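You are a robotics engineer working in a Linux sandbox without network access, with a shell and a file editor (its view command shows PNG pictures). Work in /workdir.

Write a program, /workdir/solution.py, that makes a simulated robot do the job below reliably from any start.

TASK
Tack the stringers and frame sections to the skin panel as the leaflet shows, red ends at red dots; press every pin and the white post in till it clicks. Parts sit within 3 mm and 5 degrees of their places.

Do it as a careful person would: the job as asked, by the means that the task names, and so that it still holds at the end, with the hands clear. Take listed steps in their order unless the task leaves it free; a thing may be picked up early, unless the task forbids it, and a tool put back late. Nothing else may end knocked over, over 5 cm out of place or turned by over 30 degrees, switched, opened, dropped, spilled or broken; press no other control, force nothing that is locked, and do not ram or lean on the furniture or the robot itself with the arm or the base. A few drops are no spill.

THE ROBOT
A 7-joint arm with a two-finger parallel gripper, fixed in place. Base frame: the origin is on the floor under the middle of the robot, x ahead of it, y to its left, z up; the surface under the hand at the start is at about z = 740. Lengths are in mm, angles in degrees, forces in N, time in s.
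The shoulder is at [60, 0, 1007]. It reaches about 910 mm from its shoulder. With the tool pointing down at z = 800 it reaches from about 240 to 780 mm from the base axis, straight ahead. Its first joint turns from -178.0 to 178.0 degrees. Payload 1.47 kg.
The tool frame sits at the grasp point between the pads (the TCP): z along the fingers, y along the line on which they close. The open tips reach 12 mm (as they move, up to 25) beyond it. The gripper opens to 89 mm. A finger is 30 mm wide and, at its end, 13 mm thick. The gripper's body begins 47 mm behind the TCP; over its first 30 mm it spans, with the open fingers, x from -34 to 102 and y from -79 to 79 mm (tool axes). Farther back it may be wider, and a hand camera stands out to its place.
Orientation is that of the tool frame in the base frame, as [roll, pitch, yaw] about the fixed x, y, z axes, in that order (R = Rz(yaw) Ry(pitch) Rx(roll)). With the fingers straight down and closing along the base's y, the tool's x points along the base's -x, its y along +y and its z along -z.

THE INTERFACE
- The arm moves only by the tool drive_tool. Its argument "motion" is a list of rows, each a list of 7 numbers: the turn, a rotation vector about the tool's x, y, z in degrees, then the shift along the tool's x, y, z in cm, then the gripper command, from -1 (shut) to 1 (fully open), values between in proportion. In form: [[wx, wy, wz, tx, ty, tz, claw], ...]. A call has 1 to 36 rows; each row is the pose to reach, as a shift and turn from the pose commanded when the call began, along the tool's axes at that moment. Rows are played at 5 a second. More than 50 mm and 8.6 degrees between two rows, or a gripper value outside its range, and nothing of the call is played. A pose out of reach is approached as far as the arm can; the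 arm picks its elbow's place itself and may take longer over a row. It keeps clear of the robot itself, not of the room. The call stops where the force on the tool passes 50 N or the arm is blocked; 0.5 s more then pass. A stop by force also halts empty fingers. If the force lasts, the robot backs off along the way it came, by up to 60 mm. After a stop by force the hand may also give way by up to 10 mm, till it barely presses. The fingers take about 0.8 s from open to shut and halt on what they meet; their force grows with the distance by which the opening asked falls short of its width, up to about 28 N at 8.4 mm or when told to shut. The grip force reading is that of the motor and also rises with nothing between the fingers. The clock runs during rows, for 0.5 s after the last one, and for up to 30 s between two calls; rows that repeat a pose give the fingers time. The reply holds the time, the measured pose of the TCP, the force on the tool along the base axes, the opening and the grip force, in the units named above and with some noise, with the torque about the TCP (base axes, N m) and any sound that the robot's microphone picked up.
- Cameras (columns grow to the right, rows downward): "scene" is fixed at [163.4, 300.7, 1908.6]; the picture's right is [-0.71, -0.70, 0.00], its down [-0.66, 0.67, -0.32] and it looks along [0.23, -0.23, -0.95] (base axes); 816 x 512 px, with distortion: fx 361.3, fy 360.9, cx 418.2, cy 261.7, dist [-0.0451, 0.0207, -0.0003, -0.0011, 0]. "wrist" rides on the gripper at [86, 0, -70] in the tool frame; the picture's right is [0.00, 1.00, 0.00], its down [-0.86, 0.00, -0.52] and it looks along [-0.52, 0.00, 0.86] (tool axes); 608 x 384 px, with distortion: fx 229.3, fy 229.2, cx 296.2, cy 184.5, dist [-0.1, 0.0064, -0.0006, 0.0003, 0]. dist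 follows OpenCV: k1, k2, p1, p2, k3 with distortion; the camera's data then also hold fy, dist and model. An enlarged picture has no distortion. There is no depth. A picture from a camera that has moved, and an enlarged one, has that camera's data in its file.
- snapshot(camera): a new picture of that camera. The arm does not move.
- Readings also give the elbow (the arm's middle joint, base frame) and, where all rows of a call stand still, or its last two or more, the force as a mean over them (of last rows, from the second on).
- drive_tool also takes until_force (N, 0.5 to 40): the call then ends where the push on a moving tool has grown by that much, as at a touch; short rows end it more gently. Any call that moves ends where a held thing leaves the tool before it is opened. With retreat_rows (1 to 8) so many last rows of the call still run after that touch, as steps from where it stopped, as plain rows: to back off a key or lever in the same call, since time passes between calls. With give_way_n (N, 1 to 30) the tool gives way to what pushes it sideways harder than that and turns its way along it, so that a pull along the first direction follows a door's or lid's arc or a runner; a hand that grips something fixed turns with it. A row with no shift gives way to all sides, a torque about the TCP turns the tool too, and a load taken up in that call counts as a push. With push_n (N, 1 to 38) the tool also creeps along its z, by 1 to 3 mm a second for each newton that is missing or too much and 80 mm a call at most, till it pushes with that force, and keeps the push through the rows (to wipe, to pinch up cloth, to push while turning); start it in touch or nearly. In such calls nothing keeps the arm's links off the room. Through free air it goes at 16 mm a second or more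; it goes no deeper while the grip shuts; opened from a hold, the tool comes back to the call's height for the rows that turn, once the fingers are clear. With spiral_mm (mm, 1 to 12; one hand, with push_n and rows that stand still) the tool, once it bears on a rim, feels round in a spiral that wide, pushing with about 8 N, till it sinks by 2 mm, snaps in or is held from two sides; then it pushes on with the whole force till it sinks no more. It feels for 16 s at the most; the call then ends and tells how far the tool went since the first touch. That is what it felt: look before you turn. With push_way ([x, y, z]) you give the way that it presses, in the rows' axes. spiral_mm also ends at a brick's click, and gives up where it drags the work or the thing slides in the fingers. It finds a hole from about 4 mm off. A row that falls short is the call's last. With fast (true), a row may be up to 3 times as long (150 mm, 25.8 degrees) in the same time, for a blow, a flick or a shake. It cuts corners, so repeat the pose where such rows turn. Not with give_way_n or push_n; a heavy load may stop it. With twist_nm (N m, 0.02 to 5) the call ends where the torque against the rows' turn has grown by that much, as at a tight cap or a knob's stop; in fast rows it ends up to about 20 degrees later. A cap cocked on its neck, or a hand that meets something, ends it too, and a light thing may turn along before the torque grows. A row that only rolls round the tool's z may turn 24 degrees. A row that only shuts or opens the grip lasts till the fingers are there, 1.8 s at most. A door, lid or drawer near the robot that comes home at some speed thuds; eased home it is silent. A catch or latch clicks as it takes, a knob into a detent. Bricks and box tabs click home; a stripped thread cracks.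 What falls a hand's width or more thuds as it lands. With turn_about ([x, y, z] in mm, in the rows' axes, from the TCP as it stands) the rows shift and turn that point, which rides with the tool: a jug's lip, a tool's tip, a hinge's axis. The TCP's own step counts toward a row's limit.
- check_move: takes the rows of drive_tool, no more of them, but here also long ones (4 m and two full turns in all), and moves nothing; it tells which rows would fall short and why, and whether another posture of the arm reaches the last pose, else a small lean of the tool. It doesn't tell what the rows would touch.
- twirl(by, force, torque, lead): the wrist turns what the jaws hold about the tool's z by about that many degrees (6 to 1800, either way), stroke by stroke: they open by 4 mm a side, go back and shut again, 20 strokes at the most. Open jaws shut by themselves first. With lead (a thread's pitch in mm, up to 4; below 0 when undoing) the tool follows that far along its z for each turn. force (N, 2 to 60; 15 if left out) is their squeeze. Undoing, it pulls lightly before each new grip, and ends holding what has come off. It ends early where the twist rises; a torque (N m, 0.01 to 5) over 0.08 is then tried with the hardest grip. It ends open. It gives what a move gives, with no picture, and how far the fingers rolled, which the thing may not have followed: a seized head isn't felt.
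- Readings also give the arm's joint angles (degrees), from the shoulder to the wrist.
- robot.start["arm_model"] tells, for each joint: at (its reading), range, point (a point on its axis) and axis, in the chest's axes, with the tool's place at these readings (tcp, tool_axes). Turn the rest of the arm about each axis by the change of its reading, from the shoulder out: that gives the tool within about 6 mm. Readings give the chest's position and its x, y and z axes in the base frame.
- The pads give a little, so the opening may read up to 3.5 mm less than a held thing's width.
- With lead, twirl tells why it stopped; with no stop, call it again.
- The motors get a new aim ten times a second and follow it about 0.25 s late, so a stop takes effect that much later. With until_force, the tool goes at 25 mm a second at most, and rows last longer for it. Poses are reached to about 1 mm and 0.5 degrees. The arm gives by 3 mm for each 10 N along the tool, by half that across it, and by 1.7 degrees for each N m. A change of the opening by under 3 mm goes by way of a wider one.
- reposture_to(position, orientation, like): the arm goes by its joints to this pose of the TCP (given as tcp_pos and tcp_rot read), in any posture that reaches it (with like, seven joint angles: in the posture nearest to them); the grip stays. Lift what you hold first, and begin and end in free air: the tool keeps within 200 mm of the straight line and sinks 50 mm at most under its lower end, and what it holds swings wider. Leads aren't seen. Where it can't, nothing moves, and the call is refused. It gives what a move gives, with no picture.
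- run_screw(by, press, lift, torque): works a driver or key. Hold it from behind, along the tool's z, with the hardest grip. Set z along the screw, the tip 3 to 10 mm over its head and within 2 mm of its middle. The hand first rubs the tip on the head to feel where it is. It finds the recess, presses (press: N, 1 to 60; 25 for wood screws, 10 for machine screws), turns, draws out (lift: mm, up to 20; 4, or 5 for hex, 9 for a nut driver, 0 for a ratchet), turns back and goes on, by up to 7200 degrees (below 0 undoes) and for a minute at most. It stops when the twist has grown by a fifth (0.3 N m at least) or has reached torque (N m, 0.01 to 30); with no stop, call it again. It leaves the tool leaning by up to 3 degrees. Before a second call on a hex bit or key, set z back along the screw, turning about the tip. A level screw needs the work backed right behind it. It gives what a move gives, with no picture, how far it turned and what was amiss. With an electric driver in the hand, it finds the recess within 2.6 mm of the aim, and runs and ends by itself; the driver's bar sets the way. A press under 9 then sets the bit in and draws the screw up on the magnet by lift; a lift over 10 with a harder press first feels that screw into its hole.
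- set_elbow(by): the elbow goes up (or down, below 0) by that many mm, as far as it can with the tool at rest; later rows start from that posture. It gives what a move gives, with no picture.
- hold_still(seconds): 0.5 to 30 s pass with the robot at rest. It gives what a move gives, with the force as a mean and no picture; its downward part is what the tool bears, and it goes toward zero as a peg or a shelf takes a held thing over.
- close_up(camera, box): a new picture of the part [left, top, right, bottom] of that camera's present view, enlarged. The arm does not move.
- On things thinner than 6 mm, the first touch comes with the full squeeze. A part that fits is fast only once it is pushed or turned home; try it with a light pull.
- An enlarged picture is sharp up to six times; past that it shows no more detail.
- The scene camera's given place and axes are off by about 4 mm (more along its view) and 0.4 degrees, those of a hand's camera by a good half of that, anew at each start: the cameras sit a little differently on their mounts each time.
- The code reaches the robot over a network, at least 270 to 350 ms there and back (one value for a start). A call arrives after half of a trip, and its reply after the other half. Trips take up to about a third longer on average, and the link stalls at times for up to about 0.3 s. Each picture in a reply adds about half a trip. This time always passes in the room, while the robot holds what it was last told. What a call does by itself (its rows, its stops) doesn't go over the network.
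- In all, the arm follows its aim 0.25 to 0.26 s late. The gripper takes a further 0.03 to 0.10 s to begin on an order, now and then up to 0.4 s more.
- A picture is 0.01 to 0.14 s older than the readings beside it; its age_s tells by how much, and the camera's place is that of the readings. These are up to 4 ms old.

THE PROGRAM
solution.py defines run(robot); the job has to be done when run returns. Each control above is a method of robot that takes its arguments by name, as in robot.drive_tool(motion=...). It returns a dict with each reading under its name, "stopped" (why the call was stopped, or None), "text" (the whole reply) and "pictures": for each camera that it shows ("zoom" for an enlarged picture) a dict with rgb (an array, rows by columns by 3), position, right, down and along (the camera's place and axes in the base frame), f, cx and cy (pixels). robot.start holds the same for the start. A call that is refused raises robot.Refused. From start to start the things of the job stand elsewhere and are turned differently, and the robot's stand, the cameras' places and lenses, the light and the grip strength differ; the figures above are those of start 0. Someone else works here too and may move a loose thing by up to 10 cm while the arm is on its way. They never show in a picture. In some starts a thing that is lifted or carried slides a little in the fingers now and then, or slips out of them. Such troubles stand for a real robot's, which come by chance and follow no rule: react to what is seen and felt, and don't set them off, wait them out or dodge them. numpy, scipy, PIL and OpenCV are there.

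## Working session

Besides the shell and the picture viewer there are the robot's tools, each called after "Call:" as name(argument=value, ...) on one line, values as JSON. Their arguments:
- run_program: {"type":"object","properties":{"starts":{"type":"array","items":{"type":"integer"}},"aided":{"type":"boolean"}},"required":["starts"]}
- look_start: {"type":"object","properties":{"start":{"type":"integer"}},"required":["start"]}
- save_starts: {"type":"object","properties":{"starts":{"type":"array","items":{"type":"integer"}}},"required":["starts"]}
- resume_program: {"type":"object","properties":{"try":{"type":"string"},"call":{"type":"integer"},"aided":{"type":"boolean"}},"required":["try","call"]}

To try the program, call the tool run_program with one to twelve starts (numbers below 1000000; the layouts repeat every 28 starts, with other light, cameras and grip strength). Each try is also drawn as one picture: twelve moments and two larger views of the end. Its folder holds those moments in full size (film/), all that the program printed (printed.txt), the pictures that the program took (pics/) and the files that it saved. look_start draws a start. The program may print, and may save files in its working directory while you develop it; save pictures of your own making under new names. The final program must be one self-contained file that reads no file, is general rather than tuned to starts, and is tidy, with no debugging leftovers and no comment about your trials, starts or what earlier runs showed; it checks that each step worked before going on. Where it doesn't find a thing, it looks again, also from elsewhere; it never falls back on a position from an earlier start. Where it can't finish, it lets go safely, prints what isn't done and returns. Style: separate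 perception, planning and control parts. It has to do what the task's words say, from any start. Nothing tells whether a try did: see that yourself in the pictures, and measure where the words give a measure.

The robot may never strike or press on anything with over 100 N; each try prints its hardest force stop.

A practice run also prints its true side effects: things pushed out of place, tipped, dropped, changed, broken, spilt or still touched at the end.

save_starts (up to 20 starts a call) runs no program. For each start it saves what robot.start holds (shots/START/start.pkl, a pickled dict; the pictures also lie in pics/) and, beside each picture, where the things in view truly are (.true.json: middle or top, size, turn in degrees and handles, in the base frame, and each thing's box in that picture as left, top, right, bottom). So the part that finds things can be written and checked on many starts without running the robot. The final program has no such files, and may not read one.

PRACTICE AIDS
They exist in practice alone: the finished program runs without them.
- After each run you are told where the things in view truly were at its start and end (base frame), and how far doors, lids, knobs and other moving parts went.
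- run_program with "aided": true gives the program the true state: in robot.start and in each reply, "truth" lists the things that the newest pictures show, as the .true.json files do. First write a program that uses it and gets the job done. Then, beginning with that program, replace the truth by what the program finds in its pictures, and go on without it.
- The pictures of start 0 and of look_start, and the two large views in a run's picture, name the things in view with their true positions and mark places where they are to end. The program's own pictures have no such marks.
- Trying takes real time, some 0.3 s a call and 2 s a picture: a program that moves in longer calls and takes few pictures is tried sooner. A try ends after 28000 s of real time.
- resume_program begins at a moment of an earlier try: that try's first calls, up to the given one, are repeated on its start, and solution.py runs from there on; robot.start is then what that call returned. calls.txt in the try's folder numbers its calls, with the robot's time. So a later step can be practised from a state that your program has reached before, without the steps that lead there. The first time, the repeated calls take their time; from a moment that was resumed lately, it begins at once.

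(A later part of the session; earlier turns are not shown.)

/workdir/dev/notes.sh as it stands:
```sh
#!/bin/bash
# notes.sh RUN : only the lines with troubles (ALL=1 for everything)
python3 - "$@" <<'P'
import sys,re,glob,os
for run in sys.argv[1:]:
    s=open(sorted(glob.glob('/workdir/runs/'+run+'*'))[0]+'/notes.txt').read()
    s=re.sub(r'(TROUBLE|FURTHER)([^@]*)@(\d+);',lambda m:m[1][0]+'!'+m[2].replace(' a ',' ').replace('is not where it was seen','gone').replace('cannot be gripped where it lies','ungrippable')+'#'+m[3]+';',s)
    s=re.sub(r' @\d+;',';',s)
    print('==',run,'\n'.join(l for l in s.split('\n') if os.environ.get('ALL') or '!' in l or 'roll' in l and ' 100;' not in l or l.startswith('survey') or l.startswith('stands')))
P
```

```bash
cd /workdir && cat src/75_hands.py
```

```text
# ======================================================================================
# Control: taking up, carrying and setting down
# ======================================================================================

EMPTY_GAP = 1.0


class Hand:
    """Handles one thing at a time, and checks each step by sight and touch."""

    def __init__(self, arm, bench, lookout):
        self.arm, self.bench, self.lookout = arm, bench, lookout
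        self.held = self.hold = self.as_gripped = None

    def planner(self, thing):
        planner = BarPlanner if isinstance(thing.kind, BarKind) else PinPlanner
        return planner(self.arm.kin, self.bench, thing)

    def hover(self, visit):
        """Go to the hover above a visit, with whatever is held."""
        load = None
        if self.held is not None:
            load = self.hold.part(np.vstack([solid.surface() for solid in self.held.kind.solids]))
        planner = Planner(self.arm.kin, self.bench.obstacles([self.held]), load)
        if not self.arm.travel(planner, hover_over(visit.pose), visit.posture):
            raise Trouble("no free way to the next place")
        self.arm.settle()
        self.check_grip()

    def check_grip(self):
        if self.held is not None and self.arm.gap < EMPTY_GAP:
            thing, self.held, self.hold = self.held, None, None
            thing.pose = Pose([*self.arm.pose.p[:2], self.bench.top], thing.pose.R)
            raise Missing(thing, "has left the fingers")

    def approach(self, pose):
        """Go down to a pose in what should be free air."""
        self.arm.slide(pose, 15, until_force=10)
        self.check_grip()

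    def lower(self, pose, force, step=3.0, tries=4):
        """Go gently down to a pose, or till something resists. Returns the height left."""
        for _ in range(tries):
            before = self.arm.pose.p[2]
            stopped = self.arm.slide(pose, step, until_force=force)
            self.check_grip()
            if not stopped or before - self.arm.pose.p[2] < 1.0:
                break
        return self.arm.pose.p[2] - pose.p[2]

    def reach(self, pose):
        """Bring the open fingers down round a thing. Returns whether their way was free."""
        self.approach(entry(pose))
        self.lower(pose, 4, 4)
        lacking = pose.p - self.arm.pose.p
        if np.linalg.norm(lacking) > 1.4:
            self.arm.slide(self.arm.aim.shifted(lacking), 2, until_force=4)
        return self.arm.pose.p[2] - pose.p[2] < 2

    def rise(self, by=HOVER):
        goal = self.arm.aim.raised(by)
        if self.arm.slide(goal, 15) and self.arm.gap < EMPTY_GAP:
            self.arm.slide(goal, 15)

    def take(self, thing, hold, visit):
        """Take a thing up in a planned hold."""
        self.arm.grip(visit.opening)
        self.hover(visit)
        self.lookout.confirm(thing)
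        if not self.reach(hold.tool(thing.pose)):
            self.give_up(thing, visit)
        self.lift(thing, hold, visit)

    def lift(self, thing, hold, visit):
        """Shut the fingers on a thing that is between them, and raise it."""
        self.arm.grip(0)
        note('grip', self.arm.gap)
        if not max(hold.width - 4.5, EMPTY_GAP) < self.arm.gap < hold.width + 3:
            self.give_up(thing, visit)
        self.held, self.hold = thing, hold
        if isinstance(thing.kind, PinKind):
            self.as_gripped = self.lookout.in_hand(hold)
        self.rise()
        self.check_grip()

    def give_up(self, thing, visit):
        self.bench.failed_grips.append(visit.pose)
        self.arm.grip(visit.opening)
        self.arm.slide(entry(self.arm.aim), 15)
        self.rise(HOVER - ENTRY)
        raise Missing(thing, "was not gripped")

    def release(self, pose, opening):
        """Open the fingers, note that the held thing has this pose, and take the hand clear."""
        lower_finger_sinks = (opening - self.arm.gap) / 2 * abs(self.arm.aim.R[2, 1])
        self.arm.slide(self.arm.aim.raised(1.3 * lower_finger_sinks), 4, opening, rest=2)
        self.held.pose = pose
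        self.held = self.hold = None
        if abs(self.arm.aim.R[2, 1]) > 0.5:
            self.arm.slide(withdrawn(self.arm.aim), 5, until_force=12)
        self.rise()

    def lay_down(self):
        """Lay the held thing down on a free spot, where it is easy to take up again."""
        pose, visit = self.planner(self.held).laying(self.hold, self.arm.joints)
        if visit is None:
            raise Trouble("no free spot on the bench")
        self.hover(visit)
        self.approach(visit.pose.raised(ENTRY))
        self.lower(visit.pose.raised(-visit.shortfall), 3)
        self.release(pose, visit.opening)

    def shove(self, thing):
        """Move a thing a little over the surface, to where it can be taken up."""
        arm = self.arm
        shove = ShovePlanner(arm.kin, self.bench, thing).shoving(arm.joints)
        if shove is None:
            raise Trouble(f"a {thing.kind.name} cannot be gripped where it lies")
        visit = shove.visit
        note('shove', shove.on_top, visit.opening, *(shove.stroke @ self.bench.panel.R)[:2])
        self.bench.failed_grips.append(visit.pose)
        arm.grip(visit.opening)
        self.hover(visit)
        if shove.on_top:
            self.approach(entry(visit.pose))
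            touch = self.lower(visit.pose.raised(-4), 3, 2, tries=2) - 4
            if abs(touch) > 3:
                self.give_up(thing, visit)
            start = visit.pose.raised(touch - 1.5)
            arm.slide(start, 2, until_force=15)
        else:
            if not self.reach(visit.pose):
                self.give_up(thing, visit)
            arm.grip(0)
            start = arm.aim.raised(0.5)
        note(arm.gap, arm.reading['contact_force'][2])
        arm.slide(start.shifted(shove.stroke), 3, until_force=15)
        note(arm.gap, *arm.reading['contact_force'])
        arm.grip(visit.opening)
        self.rise()
        thing.pose = shove.result

    def put_away(self):
        """Lift the hand from among the things and empty it, after a step that did not work."""
        missing = self.bench.top + 110 - self.arm.pose.p[2]
        if missing > 0:
            self.rise(missing)
        self.check_grip()
        if self.held is not None:
            self.lay_down()

    def let_go(self):
        """Set down whatever is held, straight below if there is no better spot."""
        try:
            self.put_away()
        except Trouble:
            if self.held is not None:
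                below = self.arm.aim.raised(self.bench.top + 20 - self.arm.aim.p[2])
                self.arm.slide(below, 15, until_force=4)
                self.release(self.arm.pose @ self.hold.part, self.hold.width + RELEASE_PLAY)


class BarStep:
    """Brings a stringer or a frame section to one place on the skin."""

    def __init__(self, hand, kind, place):
        self.hand, self.kind, self.place = hand, kind, place
        self.arm, self.bench, self.lookout = hand.arm, hand.bench, hand.lookout

    def rank(self, bar):
        """Lower for the bar to take first: one that has fallen may be in the way."""
        return (0.4 * self.bench.misses_at(bar) + bar.upright
                + np.linalg.norm(bar.pose.p - self.place.p) / 1000)

    def carry_out(self, bar):
        for _ in range(7):
            self.lookout.inspect_bar(bar)
            note('\n' + self.kind.name[:5], *self.bench.panel.local(bar.pose.p).round().astype(int), 'roll', bar.pose.roll / DEG, 'pitch', bar.pose.axis[2] / DEG, int(100 * bar.score))
            planner = self.hand.planner(bar)
            if bar.upright:
                def placing_cost(hold):
                    visit = planner.placing(hold, self.place)
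                    return visit.cost if visit else np.inf
                hold, visit = planner.best_taking(bar_holds(self.kind), self.arm.joints, placing_cost)
                if hold is not None:
                    self.hand.take(bar, hold, visit)
                    return self.seat(bar)
            if not self.rock(bar, planner) and not self.tip(bar, planner):
                self.salvage(bar, planner)
        raise Trouble(f"a {self.kind.name} does not stand up")

    def seat(self, bar):
        """Lower the held bar on its dowels.

        If it comes to rest a little high it may only have slid in the fingers; a look tells.
        """
        hand, arm = self.hand, self.arm
        visit = hand.planner(bar).placing(hand.hold, self.place, arm.joints)
        hand.hover(visit)
        hand.approach(entry(visit.pose))
        left = hand.lower(visit.pose.raised(-3), 10) - 3
        note('bar', left)
        if left > 2:
            arm.slide(arm.aim, rest=3, push_n=12, spiral_mm=4)
            found = Pose([*arm.pose.p[:2], visit.pose.p[2]], visit.pose.R)
            left = hand.lower(found.raised(-3), 10) - 3
            note('spiral', left)
        if left > 7.5:
            raise Trouble(f"a {self.kind.name} does not go over its dowels")
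        hand.release(self.place, visit.opening)
        if left > 2:
            self.lookout.inspect_bar(bar)
        else:
            self.lookout.confirm(bar)
        shift, twist = bar.pose.offset(self.place)
        note(*shift, np.linalg.norm(twist) / DEG)
        if not bar.upright or np.linalg.norm(shift) > 2 or np.linalg.norm(twist) > DEG:
            raise Trouble(f"a {self.kind.name} does not sit on its dowels")
        bar.pose, bar.placed = self.place, True

    def rock(self, bar, planner):
        """Rock a bar that lies on its side onto its flange. Returns False if it is not so."""
        visit, arc = planner.rocking(self.arm.joints)
        if visit is None:
            return False
        note('rock')
        self.arm.grip(0)
        self.hand.hover(visit)
        self.hand.approach(visit.pose.raised(5))
        if not self.arm.slide(visit.pose.raised(-4), 2, until_force=3):
            raise Missing(bar)
        pressing = self.arm.pose.p[2] - visit.pose.p[2] - 1.2
        for pose in arc:
            self.arm.slide(pose.raised(pressing), 3, until_force=20)
        self.hand.rise()
        heel = self.kind.section[1]
        bar.pose = pose_along(bar.pose(heel), bar.pose.axis) @ Pose(-heel)
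        return True

    def tip(self, bar, planner):
        """Tip a bar that lies like a roof, and lay it on its side. Returns False if it is not so."""
        hold, visit = planner.tipping(self.arm.joints)
        if visit is None:
            return False
        note('tip')
        arm = self.arm
        arm.grip(visit.opening)
        self.hand.hover(visit)
        self.hand.approach(visit.pose.raised(4))
        if not arm.slide(visit.pose.raised(-4), 2, until_force=2):
            self.hand.give_up(bar, visit)
        touch, outward = Pose(arm.pose.p, visit.pose.R), unit(np.cross(bar.pose.axis, UP))
        for down, out in ((4, 0.5), (7.5, 2.5)):
            arm.slide(touch.shifted(out * outward - down * UP), 2, until_force=20)
        arm.slide(arm.aim.raised(2), 3, hold.width + 4, rest=3)
        self.hand.lift(bar, hold, visit)
        self.hand.lay_down()
        return True

    def salvage(self, bar, planner):
        """Carry a bar to a free spot, in whatever hold it allows."""
        hold, visit = planner.best_taking(salvage_holds(self.kind), self.arm.joints)
        if hold is None:
            return self.hand.shove(bar)
        note('salvage', np.arctan2(*-hold.part.R[2, 1:]) / DEG, hold.cost, visit.cost)
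        self.hand.take(bar, hold, visit)
        self.hand.lay_down()


class PinStep:
    """Brings a pin or the post to one hole, and presses it home."""

    FEELING_PATTERN = ((0, 0), (2.3, 0), (-2.3, 0), (0, 2), (0, -2))
    PRESSES = ((0.25, 20), (0.5, 28), (0.0, 36))

    def __init__(self, hand, kind, place):
        self.hand, self.kind, self.place = hand, kind, place
        self.arm, self.bench, self.lookout = hand.arm, hand.bench, hand.lookout
        self.routes = PinRoutes(hand.arm.kin, hand.bench, kind, place)

    def stands_in_place(self, pin):
        return np.linalg.norm((pin.pose.p - self.place.p)[:2]) < 4 and pin.pose.axis[2] < -0.98

    def rank(self, pin):
        """Lower for the pin to take first: one on the panel, else one that is easy to set."""
        if self.stands_in_place(pin):
            return -9
        leg = self.routes.next_leg(pin, self.arm.joints)
        in_the_way = self.bench.level_under(pin.pose.p) > self.bench.top
        return ((leg.carries / 2 + (leg.hold.cost + leg.taking.cost) / 10 if leg else 6)
                + 0.6 * self.bench.misses_at(pin) + 2 * (pin.score < 0.6) - 2 * in_the_way)

    def carry_out(self, pin):
        for _ in range(7):
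            pin = self.lookout.inspect_pin(pin)
            if self.stands_in_place(pin) and not self.bench.misses_at(pin):
                note('\nstands')
                return self.press(pin)
            leg = self.routes.next_leg(pin, self.arm.joints)
            note('\n' + self.kind.name[:5], *self.bench.panel.local(pin.pose.p).round().astype(int), int(100 * pin.score), 'XDRS'[leg.carries if leg else 0], *([leg.hold.cost, leg.taking.cost, leg.taking.opening] if leg else []))
            if leg is None:
                self.hand.shove(pin)
                continue
            self.hand.take(pin, leg.hold, leg.taking)
            if leg.goal is None:
                self.hand.lay_down()
                continue
            self.insert(pin, leg.goal)
            if leg.goal is self.place:
                return self.press(pin)
        raise Trouble(f"a {self.kind.name} does not stay where it is put")

    def check_hold(self, in_hole=False):
        """Check that the held pin still sits as it was gripped; a hole hides its point.

        Returns the view of it.
        """
        hand = self.hand
        view = self.lookout.in_hand(hand.hold)
        slide, swing, head, point = movement_in_hand(hand.as_gripped, view, self.kind, hand.hold.part)
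        note('m', slide, swing / DEG, int(100 * head), int(100 * point))
        if in_hole:
            steady = head > 0.2 and abs(slide) < 4.5
        else:
            steady = min(head, point) > 0.22 and abs(slide) < 2.5 and abs(swing) < 4.5 * DEG
        if not steady:
            raise Trouble(f"a {self.kind.name} has moved in the fingers")
        return view

    def insert(self, pin, goal):
        """Feel the held pin into a hole, and leave it standing there."""
        hand = self.hand
        visit = hand.planner(pin).setting(hand.hold, goal, self.arm.joints)
        if visit is None:
            raise Trouble(f"no room to set a {self.kind.name}")
        hand.hover(visit)
        self.arm.heard = ""
        ahead = unit(visit.pose.axis * [1, 1, 0])
        for along, across in self.FEELING_PATTERN:
            skew = skew_in_hand(self.check_hold(), self.kind, hand.hold.part)
            pose = visit.pose.shifted(along * ahead + (across - skew) * visit.pose.R[:, 1])
            hand.approach(pose.raised(self.kind.shank + 5 - visit.shortfall))
            left = visit.shortfall + hand.lower(pose, 6, 2, tries=2)
            note('in', left, visit.shortfall, skew)
            if left < 8.5:
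                left = visit.shortfall + hand.lower(pose, 6, 2, tries=1) if left > 6.5 else left
                self.check_hold(in_hole=True)
                return hand.release(goal.raised(max(left, 0)), visit.opening)
            self.arm.slide(pose.raised(HOVER), 15)
        raise Trouble(f"a {self.kind.name} does not find its hole")

    def press(self, pin):
        """Press on the head of the pin that stands in the hole, till it clicks.

        Under load the arm yields outward, so the press slants inward to keep the pin upright.
        """
        hand, arm = self.hand, self.arm
        visit = hand.planner(pin).pressing(self.place, arm.joints)
        if visit is None:
            raise Trouble(f"no room to press a {self.kind.name}")
        arm.grip(0)
        hand.hover(visit)
        contact, inward = visit.pose.raised(4), -unit(visit.pose.p * [1, 1, 0])
        for slant, force in self.PRESSES:
            way = slant * inward - UP
            hand.approach(contact.shifted(-8 * way))
            for _ in range(2):
                arm.slide(contact.shifted(18 * way), 2, until_force=force)
                arm.settle()
                left = arm.pose.p[2] - visit.pose.p[2]
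                note('press', left, arm.heard)
                home = abs(left) < (3 if "snap" in arm.heard else 1)
                if home or left < 0:
                    hand.rise()
                    if not home:
                        raise Missing(pin, "is not in its hole")
                    pin.pose, pin.placed = self.place, True
                    return
            hand.rise(12)
        raise Trouble(f"a {self.kind.name} does not click")
```

```bash
cd /workdir && for r in 66 17 69 62 67 68; do echo "== $r"; ALL=1 dev/notes.sh 051_start$r | grep -A20 -E '^white' | cut -c1-400; done; ALL=1 dev/notes.sh 051_start66 | grep -E '^black -39' | cut -c1-600;  ALL=1 dev/notes.sh 051_start17 | grep -E '^gold  -83' | cut -c1-600; for r in 14 16 64 84 86; do ALL=1 dev/notes.sh 051_start$r | grep -E '^white' | cut -c1-200; done
```

```text
== 66
white -121 -198 -13 71 S 1.5 0.7 54; grip 39.8; 
white -41 -259 -12 73 D 0.0 2.4 30; grip 17.7; m 0.1 0.0 86 86; in 3.7 3.5 0.3; m 0.1 0.0 19 19; T! white post has moved in the fingers #1126; 
white -1 261 -12 85 D 0.0 1.3 30; grip 17.7; m 0.2 0.0 67 67; in 6.5 6.0 -0.5; m 0.2 0.0 24 24; press -1.7 snap;

== 17
white -132 -336 -13 84 S 0.2 0.8 30; grip 18.0; 
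white -81 -478 -12 76 D 0.3 1.2 30; grip 17.8; m 3.7 0.0 60 60; T! white post has moved in the fingers #959; T! white post gone #985; T! white post gone #1004; T! white post gone #1023; T! white post gone #1044; T! white post gone #1063; 
white -76 261 -12 83 D 0.3 1.3 30; grip 17.8; m 0.2 0.0 70 70; in 3.6 3.5 0.1; m 0.1 0.0 32 32; press -2.0 snap;

== 69
white -141 -429 -12 78 D 0.0 1.1 23; grip 17.4; m -0.1 0.0 73 73; in 3.7 3.5 0.5; m 0.0 0.0 16 16; T! white post has moved in the fingers #1245; T! white post gone #1272; T! white post gone #1291; T! white post gone #1309; T! white post gone #1327; 
white -19 257 -13 81 D 0.3 1.3 30; grip 17.5; m -0.3 0.0 73 73; in 5.9 6.0 -0.1; m -0.2 0.0 35 35; press -1.9 snap;

== 62
white -182 -226 -12 83 D 0.0 1.6 30; grip 17.5; m 0.0 0.0 78 78; in 3.9 3.5 -0.3; m 0.0 0.0 17 17; T! white post has moved in the fingers #790; T! white post gone #817; T! white post gone #836; T! white post gone #855; T! white post gone #877; 
white 0 263 -13 78 D 0.3 1.1 30; grip 18.0; m 0.1 0.0 78 78; in 3.5 3.5 1.5; m -5.0 0.0 25 25; T! white post has moved in the fingers #910; 
white 1 259 -13 81 D 0.0 1.2 30; grip 17.5; m 0.3 0.0 78 78; in 5.9 6.0 0.2; m 0.3 0.0 33 33; press -1.9 snap;

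== 67
white -144 -212 -13 78 D 0.0 2.7 26; grip 17.5; m 0.2 0.0 72 72; in 4.1 3.5 -0.4; m 0.2 0.0 17 17; T! white post has moved in the fingers #757; T! white post gone #783; T! white post gone #802; T! white post gone #823; 
white -19 262 -13 79 D 0.3 1.4 30; grip 17.7; m 0.0 0.0 68 68; in 2.6 3.5 0.6; m 0.1 0.0 30 30; press -2.0 snap;

== 68
white 29 -497 -13 74 D 0.0 1.0 30; grip 17.9; m 0.1 0.0 68 68; in 4.1 3.5 -0.8; m 0.2 0.0 22 22; press -1.7 snap;

black -39 -260 -16 79 D 0.3 1.1 26; grip 13.8; m 0.5 -1.8 42 87; in 5.3 3.5 -0.3; m 0.5 -2.3 41 33; press -0.4 snap; T! white post gone #832; T! white post gone #851; T! white post gone #869; T! white post gone #888; T! white post gone #907; T! white post gone #926; T! white post gone #944; T! white post gone #962; T! white post gone #980; T! white post gone #1000; 
gold  -83 262 -16 89 D 0.3 0.9 26; grip 13.8; m 0.3 -1.8 49 79; in 15.5 3.5 1.0; m -0.2 0.4 45 78; in 15.0 3.5 -0.3; m -0.9 2.2 37 72; in 14.6 3.5 -2.0; m -1.2 3.6 36 66; in 13.7 3.5 -2.4; m -1.8 5.4 33 62; T! gold pin has moved in the fingers #406; 
white -166 -303 -13 83 S 0.9 0.7 30; grip 17.8; 
white -122 -498 -12 76 D 0.3 1.1 30; grip 17.6; m 0.1 0.0 73 73; in 4.4 3.5 -0.3; m 0.2 0.0 24 24; press -1.8 snap;
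white -12 -452 -13 80 S 0.0 0.3 30; grip 18.1; 
white -41 -258 -13 72 D 0.3 2.0 30; grip 17.6; m 0.0 0.0 68 68; in 2.8 3.5 -0.5; m 0.2 0.0 23 23; press -2.0 snap;
white -158 -210 -13 76 S 0.0 0.2 30; grip 18.4; 
white -41 -262 -12 77 D 0.3 0.9 30; grip 17.4; m -0.1 0.0 72 72; in 3.2 3.5 -1.0; m -0.1 0.0 25 25; press -2.0 snap;
white 194 -192 -12 80 S 0.0 0.1 30; grip 17.8; 
white -22 -258 -12 75 D 0.3 0.6 30; grip 17.3; m 0.0 0.0 67 67; in 4.4 3.5 -0.5; m 0.1 0.0 28 28; press -1.7 snap;
white -166 -371 -13 73 D 0.0 0.9 30; grip 17.6; m 0.0 0.0 77 77; in 3.6 3.5 0.4; m 0.0 0.0 20 20; press -2.4 snap;
```

```bash
cd /workdir && cat src/45_paths.py src/50_grasps.py
```

```text
# ======================================================================================
# Planning: postures, paths and viewpoints
# ======================================================================================

JOINT_EFFORT = np.array([1.0, 1.0, 0.7, 0.7, 0.6, 0.6, 0.45])
FLOOR_ROOM = 0.6
LEAST_ROOM = 1.2


class Bench:
    """What is known of the bench: the panel's pose and every part on it."""

    def __init__(self, panel=None):
        self.panel = panel
        self.leaflet = LEAFLET_ZONE
        self.wood = np.array([5.15, 0.09, 0.32])
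        self.things = []
        self.misses = []
        self.failed_grips = []

    @property
    def top(self):
        return self.panel.p[2] + BENCH_Z if self.panel else NOMINAL_BENCH_HEIGHT

    def of(self, kind, placed=None):
        return [t for t in self.things if t.kind is kind and placed in (None, t.placed)]

    def bars(self, placed=None):
        return self.of(STRINGER, placed) + self.of(FRAME, placed)

    def loose(self):
        return [thing for thing in self.things if not thing.placed]

    def lacks(self, kind):
        """How many of a kind are still to be set."""
        return len(kind.places) - len(self.of(kind, placed=True))

    def may_lie(self, thing):
        """Whether a loose thing can be where it seems: only those in work get on the panel."""
        in_work = next(filter(self.lacks, ORDER), None)
        return thing.kind is in_work or self.level_under(thing.pose.p) == self.top

    def forget(self, *things):
        self.things = [other for other in self.things if other not in things]

    def misses_at(self, thing, since=0):
        """How often a step has failed with a part from the spot where a thing lies."""
        return sum(np.linalg.norm((thing.pose.p - p)[:2]) < 15 for p in self.misses[since:])

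    def level_under(self, points):
        """Height of the skin or the bench top, whichever is under each point."""
        on_skin = (abs(self.panel.local(points)[..., :2]) < PANEL_BASE.half[:2]).all(-1)
        return np.where(on_skin, self.panel.p[2], self.top)

    def lies_flat(self, pin):
        p = pin.pose.p
        middle, axis = pin.kind.lying(np.r_[p[:2], self.level_under(p)], pin.pose.axis)
        return np.linalg.norm(middle - p) < 0.3 and np.linalg.norm(axis - pin.pose.axis) < 0.01

    def nearest(self, kind, point, within):
        """The loose thing of a kind that is nearest to a point, or None."""
        def distance(thing):
            return np.linalg.norm(thing.pose.p - point)
        thing = min(self.of(kind, placed=False), key=distance, default=None)
        return thing if thing and distance(thing) < within else None

    def fixtures(self):
        """The fixed solids; fingertips may come as near to the skin as to the bench top."""
        dowels = [box((x - 3, x + 3), (y - 3, y + 3), (0, 11)) for x, y, _ in DOWELS]
        base = PANEL_BASE.at(Pose((FLOOR_ROOM / 2 - LEAST_ROOM) * UP))
        easel = ([LEAFLET_ZONE] if self.leaflet is LEAFLET_ZONE
                 else [solid.at(self.leaflet.pose) for solid in EASEL])
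        solids = [base] + easel + RACKS + SURROUNDINGS + dowels
        return [solid.at(self.panel) for solid in solids]

    def obstacles(self, without=()):
        if self.panel is None:
            unknown = box((-2000, 2000), (-2000, 2000), (0, self.top + 100))
            return Obstacles([unknown], -np.inf)
        loose = [s for thing in self.things if thing not in without for s in thing.solids]
        return Obstacles(self.fixtures() + loose, self.top)


class Planner:
    """Finds postures and joint paths that keep the arm clear of given obstacles."""

    def __init__(self, kinematics, obstacles, load=None):
        self.kin = kinematics
        self.obstacles = obstacles
        coarse = shell((-15, 15), (-58, 58), (-45, 25), 15)
        self.outline = np.vstack([HAND_POINTS, coarse] + ([] if load is None else [load]))

    def arm_clear(self, q):
        middles, radii = self.kin.spheres(q)
        room = (self.obstacles.distance(middles, beyond=100) - radii).min(1)
        return (room > 8) & ~self.kin.folded_on_itself(q)

    def hand_room(self, pose):
        return self.obstacles.distance(pose(self.outline)).min()

    def posture(self, pose, near=None, then=(), pull=0.35):
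        """The best (posture, cost) at a pose from which straight moves reach `then`."""
        q = self.kin.postures(pose)
        if not len(q):
            return None, np.inf
        cost = self.kin.strain(q)
        if near is not None:
            cost = cost + pull * np.linalg.norm((q - near) * JOINT_EFFORT, axis=1)
        best = np.argsort(cost)[::2][:40]
        q, cost = q[best], cost[best]
        cost[~self.arm_clear(q) | self.kin.doubtful(q)] = np.inf
        last = q
        for later in then:
            options = self.kin.postures(later)
            if not len(options) or cost.min() == np.inf:
                return None, np.inf
            change = abs(last[:, None] - options[None]).max(2)
            last = options[(change + 0.1 * self.kin.strain(options)).argmin(1)]
            cost = cost + 0.5 * self.kin.strain(last)
            cost[(change.min(1) > 32 * DEG) | ~self.arm_clear(last)] = np.inf
        return (q[cost.argmin()], cost.min()) if cost.min() < np.inf else (None, np.inf)

    def hop_clear(self, a, b):
        """Whether a straight move of the joints is clear and keeps near the tool's line."""
        steps = int(abs((b - a) * JOINT_EFFORT).max() / (4 * DEG)) + 3
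        t = np.linspace(0, 1, steps)[:, None]
        q = a + (b - a) * t
        *_, p, R = self.kin.links(q)
        if (np.linalg.norm(p - p[0] - (p[-1] - p[0]) * t, axis=1).max() > 130
                or p[:, 2].min() < min(p[0, 2], p[-1, 2]) - 30
                or p[:, 2].max() > max(p[0, 2], p[-1, 2]) + 60
                or not self.arm_clear(q[1:-1]).all()):
            return False
        room = [self.hand_room(Pose(*place)) for place in zip(p, R)]
        return min(room[1:-1]) >= min(14, room[0] - 1, room[-1] - 1)

    def path(self, a, b, depth=3):
        """Postures that lead from a to b, or None."""
        if self.hop_clear(a, b):
            return [b]
        if depth == 0:
            return None
        middle = (a + b) / 2
        start, end, halfway = self.kin.tool(a), self.kin.tool(b), self.kin.tool(middle)
        on_line = (start.p + end.p) / 2
        upright = turn_between(halfway.R[:, 2], -UP) @ halfway.R
        attempts = 0
        for lift, R, blend in itertools.product((0, 45, 100, 180), (halfway.R, upright), (0, 1)):
            place = on_line + blend * (halfway.p - on_line) * [1, 1, 0] + lift * UP
            if self.hand_room(Pose(place, R)) < 25:
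                continue
            via, _ = self.posture(Pose(place, R), middle, pull=3)
            if via is None or abs(via - middle).max() > 60 * DEG:
                continue
            first = self.path(a, via, depth - 1)
            second = first and self.path(via, b, depth - 1)
            if second:
                return first + second
            attempts += 1
            if attempts > depth:
                break
        return None

    def viewpoints(self, mount, target, distance, near, toward=UP, facings=None, slack=35 * DEG):
        """(pose, posture) pairs, best first, that see a target from about a given direction.

        The target appears somewhat above the picture's middle, clear of the fingers.
        """
        inward = unit((self.kin.shoulder - target) * [1, 1, 0])
        sight = mount.R @ unit([0, -0.3, 1])
        level = np.arctan2(-sight[0], sight[2])
        found = []
        for give in np.arange(0, slack + 0.01, 12 * DEG):
            back = unit(toward + inward * np.tan(give))
            if self.obstacles.distance(target + back * np.arange(100, distance, 15)[:, None]).min() < 8:
                continue
            for facing in np.arange(12) * 30 * DEG if facings is None else facings:
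                R = turn_between(UP, back) @ attitude(facing, level)
                pose = Pose(target + back * distance - R @ mount.p, R)
                q, cost = self.posture(pose, near)
                if q is not None and self.hand_room(pose) > 16:
                    found.append((cost + 2.5 * give, pose, q))
            if len(found) >= 3 and min(f[0] for f in found) < 2.5 * give + 1.2:
                break
        return [f[1:] for f in sorted(found, key=lambda f: f[0])]


# ======================================================================================
# Planning: how to take hold of a part and where to bring the hand with it
# ======================================================================================

HOVER = 55.0
ENTRY = 17.0
RELEASE_PLAY = 7.0
STEEPEST_ROLL = 50 * DEG


@dataclass(eq=False)
class Hold:
    """A way to hold a part: its pose in the tool frame and its width between the pads."""
    part: Pose
    width: float
    cost: float = 0.0

    def tool(self, pose):
        """Where the tool is when the part has this pose."""
        return pose @ self.part.inverse()


@dataclass
class Visit:
    """A pose that the tool goes down to, and the posture at the hover above it."""
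    pose: Pose
    posture: np.ndarray
    opening: float
    cost: float
    shortfall: float = 0.0


def entry(pose):
    """Where the last, gentle move to a pose starts: back up along the faces of the pads."""
    across = pose.R[:, 1]
    return pose.shifted(ENTRY * unit(UP - across * across[2]))


def hover_over(pose):
    return entry(pose).raised(HOVER - ENTRY)


def hold_by_corner(R, corner, width, cost):
    """The hold with tool axes R and the fingers' lowest corner at a point, in part axes."""
    side = -np.sign(R[2, 0]) if abs(R[2, 0]) > 1e-6 else 0.0
    lowest = R @ [side * FINGER_HALF_WIDTH, 0, finger_reach(width)]
    return Hold(Pose(corner - lowest, R).inverse(), width, cost)


def corner_depth(kind, station):
    """How far under a lying pin's axis a finger's corner can go."""
    middle, axis = kind.lying(np.zeros(3), np.array([1.0, 0.0, 0.0]))
    return (middle + station * axis)[2] - FLOOR_ROOM - 0.1


def setting_holds(kind):
    """Holds from behind, with the head's ring well within the pads and the point ahead."""
    holds = []
    for slant, station, cost in ((58, 10, 0.0), (62, 11, 0.2), (53, 8.5, 0.3)):
        station += kind.head
        holds.append(hold_by_corner(attitude(0, slant * DEG),
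                                    [station, 0, -corner_depth(kind, station)],
                                    2 * kind.radius, cost))
    return holds


def straight_hold(kind):
    """The hold from straight behind, for a pin that stands."""
    return hold_by_corner(attitude(0, np.pi / 2), [kind.head + 21, 0, -FINGER_HALF_WIDTH],
                          2 * kind.radius, 0.0)


def end_hold(kind, facing, tilt, shift, above):
    """A hold on a lying pin by its two ends; `shift` is across it, `above` off the surface."""
    corner = shift * heading(facing) - UP * (corner_depth(kind, 0) - above)
    level = hold_by_corner(attitude(facing, tilt * DEG), corner, kind.point - kind.head, 0)
    return Hold(level.part @ Pose(R=rot_y(kind.droop)), level.width,
                1.5 + abs(tilt) / 100 + abs(shift) / 20 + above / 2)


def carrying_holds(kind):
    """Holds that serve to lay a pin down elsewhere: from the side, or by its two ends."""
    holds = []
    middle = kind.balance
    for facing, tilt, shift, above in itertools.product(
            (0, np.pi), (0, 20, 40, 58, -20), (0, 7, -7, 13, -13, 19, -19, 25, -25), (0, 3.2)):
        if tilt == 0 or abs(shift) < 15:
            depth = corner_depth(kind, middle + shift + 15 * (tilt == 0)) - above
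            cost = abs(tilt) / 100 + abs(shift) / 20 + above / 2 + (abs(shift) > 20)
            holds.append(hold_by_corner(attitude(facing, tilt * DEG), [middle + shift, 0, -depth],
                                        2 * kind.radius, cost))
    return holds + [end_hold(kind, facing, tilt, shift, above)
                    for facing, above in itertools.product((np.pi / 2, -np.pi / 2), (0, 3.2))
                    for tilt, shift in ((0, 0), (0, 7), (0, -7), (0, 11), (0, -11), (20, -3),
                                        (-20, 3), (35, -1), (50, 0), (60, 1))]


def rolled(hold, angle):
    """The same hold on a pin, from farther round its axis."""
    return Hold(hold.part @ Pose(R=turn([angle, 0, 0])), hold.width, hold.cost)


class GraspPlanner(Planner):
    """Plans the visits that take a thing up and set it down."""

    PLAY = (12, 8, 5)

    def __init__(self, kinematics, bench, thing):
        super().__init__(kinematics, bench.obstacles(without=[thing]))
        self.bench, self.thing = bench, thing

    def room(self, pose, gaps):
        """Clearance of the hand on its way to a pose and back, with the fingers at these gaps."""
        fingers = pose(np.vstack([finger_points(gap) for gap in gaps]))
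        if fingers[:, 2].min() < self.obstacles.floor + FLOOR_ROOM / 2:
            return -1.0
        shifts = [height * UP for height in (0, 8, ENTRY, 32, HOVER)]
        if abs(pose.R[2, 1]) > 0.05:
            way = entry(pose).p - pose.p
            shifts += [way / 2, way, way + 15 * UP]
        hand, room = pose(HAND_POINTS), np.inf
        for shift in shifts:
            room = min(room, self.obstacles.distance(fingers + shift, 8, floor=False).min(),
                       self.obstacles.distance(hand + shift, 12).min() - 4)
            if room < LEAST_ROOM:
                break
        return room

    def thing_free(self, pose, way):
        """Whether the thing can go some way from a pose, and get no deeper into anything."""
        steps = np.linspace(0, 1, int(np.linalg.norm(way) / 2) + 2)[:, None, None]
        room = self.obstacles.distance(pose(self.thing.kind.hull) + steps * way, 2, floor=False).min(1)
        return room.min() > min(room[0], 0) - 0.4

    def visit(self, pose, width, openings, near=None):
        """The visit to a pose with the first opening that leaves the most room, or None."""
        room, opening = -np.inf, None
        for option in openings:
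            found = self.room(pose, (width, option))
            if found > room + 0.5:
                room, opening = found, option
            if room > 3.5 or found < -6:
                break
        if room < LEAST_ROOM:
            return None
        q, cost = self.posture(hover_over(pose), near, [entry(pose), pose], 0.1)
        if q is None:
            return None
        return Visit(pose, q, opening, cost + 0.25 * max(0.0, 5 - room)
                     + 0.05 * (openings[0] - opening))

    def tried_before(self, pose):
        """The cost of a tool pose in which the fingers have failed already."""
        return sum(4 * (np.linalg.norm(shift) < 8 and np.linalg.norm(twist) < 15 * DEG)
                   for shift, twist in map(pose.offset, self.bench.failed_grips))

    def taking(self, hold, near=None):
        """The visit that takes the thing up in this hold, or None."""
        pose = hold.tool(self.thing.pose)
        if pose.R[2, 2] > -0.3 or abs(pose.R[2, 1]) > np.sin(STEEPEST_ROLL):
            return None
        visit = self.visit(pose, hold.width, [hold.width + more for more in self.PLAY], near)
        if visit is not None:
            visit.cost += self.tried_before(pose) + 2 * pose.R[2, 1] ** 2
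        return visit

    def ways_round(self, hold):
        return [hold]

    def best_taking(self, holds, near=None, extra=lambda hold: 0.0):
        """The best (hold, visit); `extra` gives the cost of what is to follow in a hold."""
        best, least = (None, None), np.inf
        for hold in sorted(holds, key=lambda hold: hold.cost):
            if hold.cost + 0.8 > least:
                break
            for way in self.ways_round(hold):
                visit = self.taking(way, near)
                if visit is not None and hold.cost + visit.cost < least:
                    cost = hold.cost + visit.cost + extra(hold)
                    if cost < least:
                        best, least = (way, visit), cost
        return best

    def placing(self, hold, pose, near=None):
        """The visit that sets the held thing down in a pose, or None."""
        return self.visit(hold.tool(pose), hold.width,
                          [hold.width + RELEASE_PLAY + more for more in (4, 0)], near)

    def bench_spots(self, step):
        return level_grid(self.bench.panel, (-120, 200), (-600, 600), step, BENCH_Z).reshape(-1, 3)

    @staticmethod
    def awkwardness(spots, near):
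        """The cost of spots that are far from a point, or at an unhandy distance from the arm."""
        return (np.linalg.norm(spots - near, axis=1) / 400
                + abs(np.linalg.norm(spots[:, :2], axis=1) - 540) / 100)


class PinPlanner(GraspPlanner):
    """Plans the way of a pin or the post into a hole."""

    def ways_round(self, hold):
        """The hold from each side of the pin's axis that could be free, upright ones first."""
        if self.bench.lies_flat(self.thing):
            return [hold]
        return [rolled(hold, angle * DEG) for angle in sorted(np.arange(-180, 180, 15), key=abs)]

    def setting(self, hold, place, near=None):
        """The best visit that puts the held pin into a hole, most of the way."""
        visits = []
        for angle in np.arange(0, 360, 10) * DEG:
            for shortfall in (3.5, 6.0):
                pose = rolled(hold, angle).tool(place.raised(shortfall))
                visit = self.visit(pose, hold.width, [hold.width + RELEASE_PLAY], near)
                if visit is not None:
                    visit.shortfall, visit.cost = shortfall, visit.cost + 0.15 * shortfall
                    visits.append(visit)
                    break
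        return min(visits, key=lambda visit: visit.cost, default=None)

    def pressing(self, place, near=None):
        """The visit that brings the shut fingertips down on the head of a pin that is home."""
        head = place([self.thing.kind.head, 0, 0]) + finger_reach(0) * UP
        ahead = bearing(self.bench.panel.axis)
        visits = [self.visit(Pose(head, attitude(ahead + quarter * np.pi / 2)), 0, [0], near)
                  for quarter in range(4)]
        return min(filter(None, visits), key=lambda visit: visit.cost, default=None)

    def free_rack_places(self, near):
        """The empty holes of the racks for this kind of pin, the handiest first."""
        places = [self.bench.panel @ place for place in self.thing.kind.rack_places]
        spots = np.array([place.p for place in places])
        free = self.obstacles.distance(spots + 10 * UP) > 15
        return [places[i] for i in np.argsort(self.awkwardness(spots, near)) if free[i]]

    def laying(self, hold, near):
        """(pin pose, visit) that lays the held pin down where it can be taken to be set."""
        kind = self.thing.kind
        usual, spots = setting_holds(kind)[0], self.bench_spots(20)
        room = self.obstacles.distance(spots + 6 * UP, 75, floor=False)
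        order = np.argsort(self.awkwardness(spots, self.kin.tool(near).p) - room / 25)
        hand = hold.part.local([15, 0, -100])
        level = rolled(hold, np.arctan2(-hand[1], hand[2]))
        for spot in spots[order[room[order] > 38]][:60:3]:
            for swing in np.radians((0, 30, -30, 60, -60, 90, -90)):
                pose = pose_along(*kind.lying(spot, heading(bearing(spot) + swing)))
                later = self.visit(usual.tool(pose), usual.width, [usual.width + 20])
                if later is None or later.cost > 2.5:
                    continue
                for drop, angle in itertools.product((0.3, 2, 5), (0, 15, -15, 30, -30)):
                    visit = self.placing(rolled(level, angle * DEG), pose.raised(drop), near)
                    if visit is not None and visit.cost < 4:
                        return pose, visit
        return None, None


@dataclass
class Leg:
    """One carry of a pin: into a hole (`goal`), or else to a handier spot on the bench."""
    hold: Hold
    taking: Visit
    goal: Pose
    carries: int


class PinRoutes:
    """Chooses the next carry that brings a pin nearer to one hole of the work.

    A lying pin can only be taken aslant. Where the hole leaves no room for that, the pin is
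    first stood in a rack, and taken from there with the hand straight above it.
    """

    def __init__(self, kinematics, bench, kind, place):
        self.kin, self.bench, self.place = kinematics, bench, place
        self.aslant, self.straight = setting_holds(kind), straight_hold(kind)
        self.carrying = carrying_holds(kind)
        self.costs = {}

    def next_leg(self, pin, near):
        planner = PinPlanner(self.kin, self.bench, pin)
        if not planner.thing_free(pin.pose, 45 * UP):
            return None

        def leg(holds, goal, carries):
            def setting_cost(hold):
                if (hold, *goal.p) not in self.costs:
                    visit = planner.setting(hold, goal)
                    self.costs[hold, *goal.p] = visit.cost if visit else np.inf
                return self.costs[hold, *goal.p]
            if all(setting_cost(hold) == np.inf for hold in holds):
                return None
            hold, visit = planner.best_taking(holds, near, setting_cost)
            return Leg(hold, visit, goal, carries) if hold and visit.cost < 4 else None

        found = leg(self.aslant + [self.straight], self.place, 1)
        if found is None and self.costs[self.aslant[0], *self.place.p] == np.inf:
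            racks = planner.free_rack_places(self.place.p)[:3]
            found = next(filter(None, (leg(self.aslant, goal, 2) for goal in racks)), None)
        if found is None:
            hold, visit = planner.best_taking(self.carrying, near)
            found = hold and Leg(hold, visit, None, 3)
        return found
```

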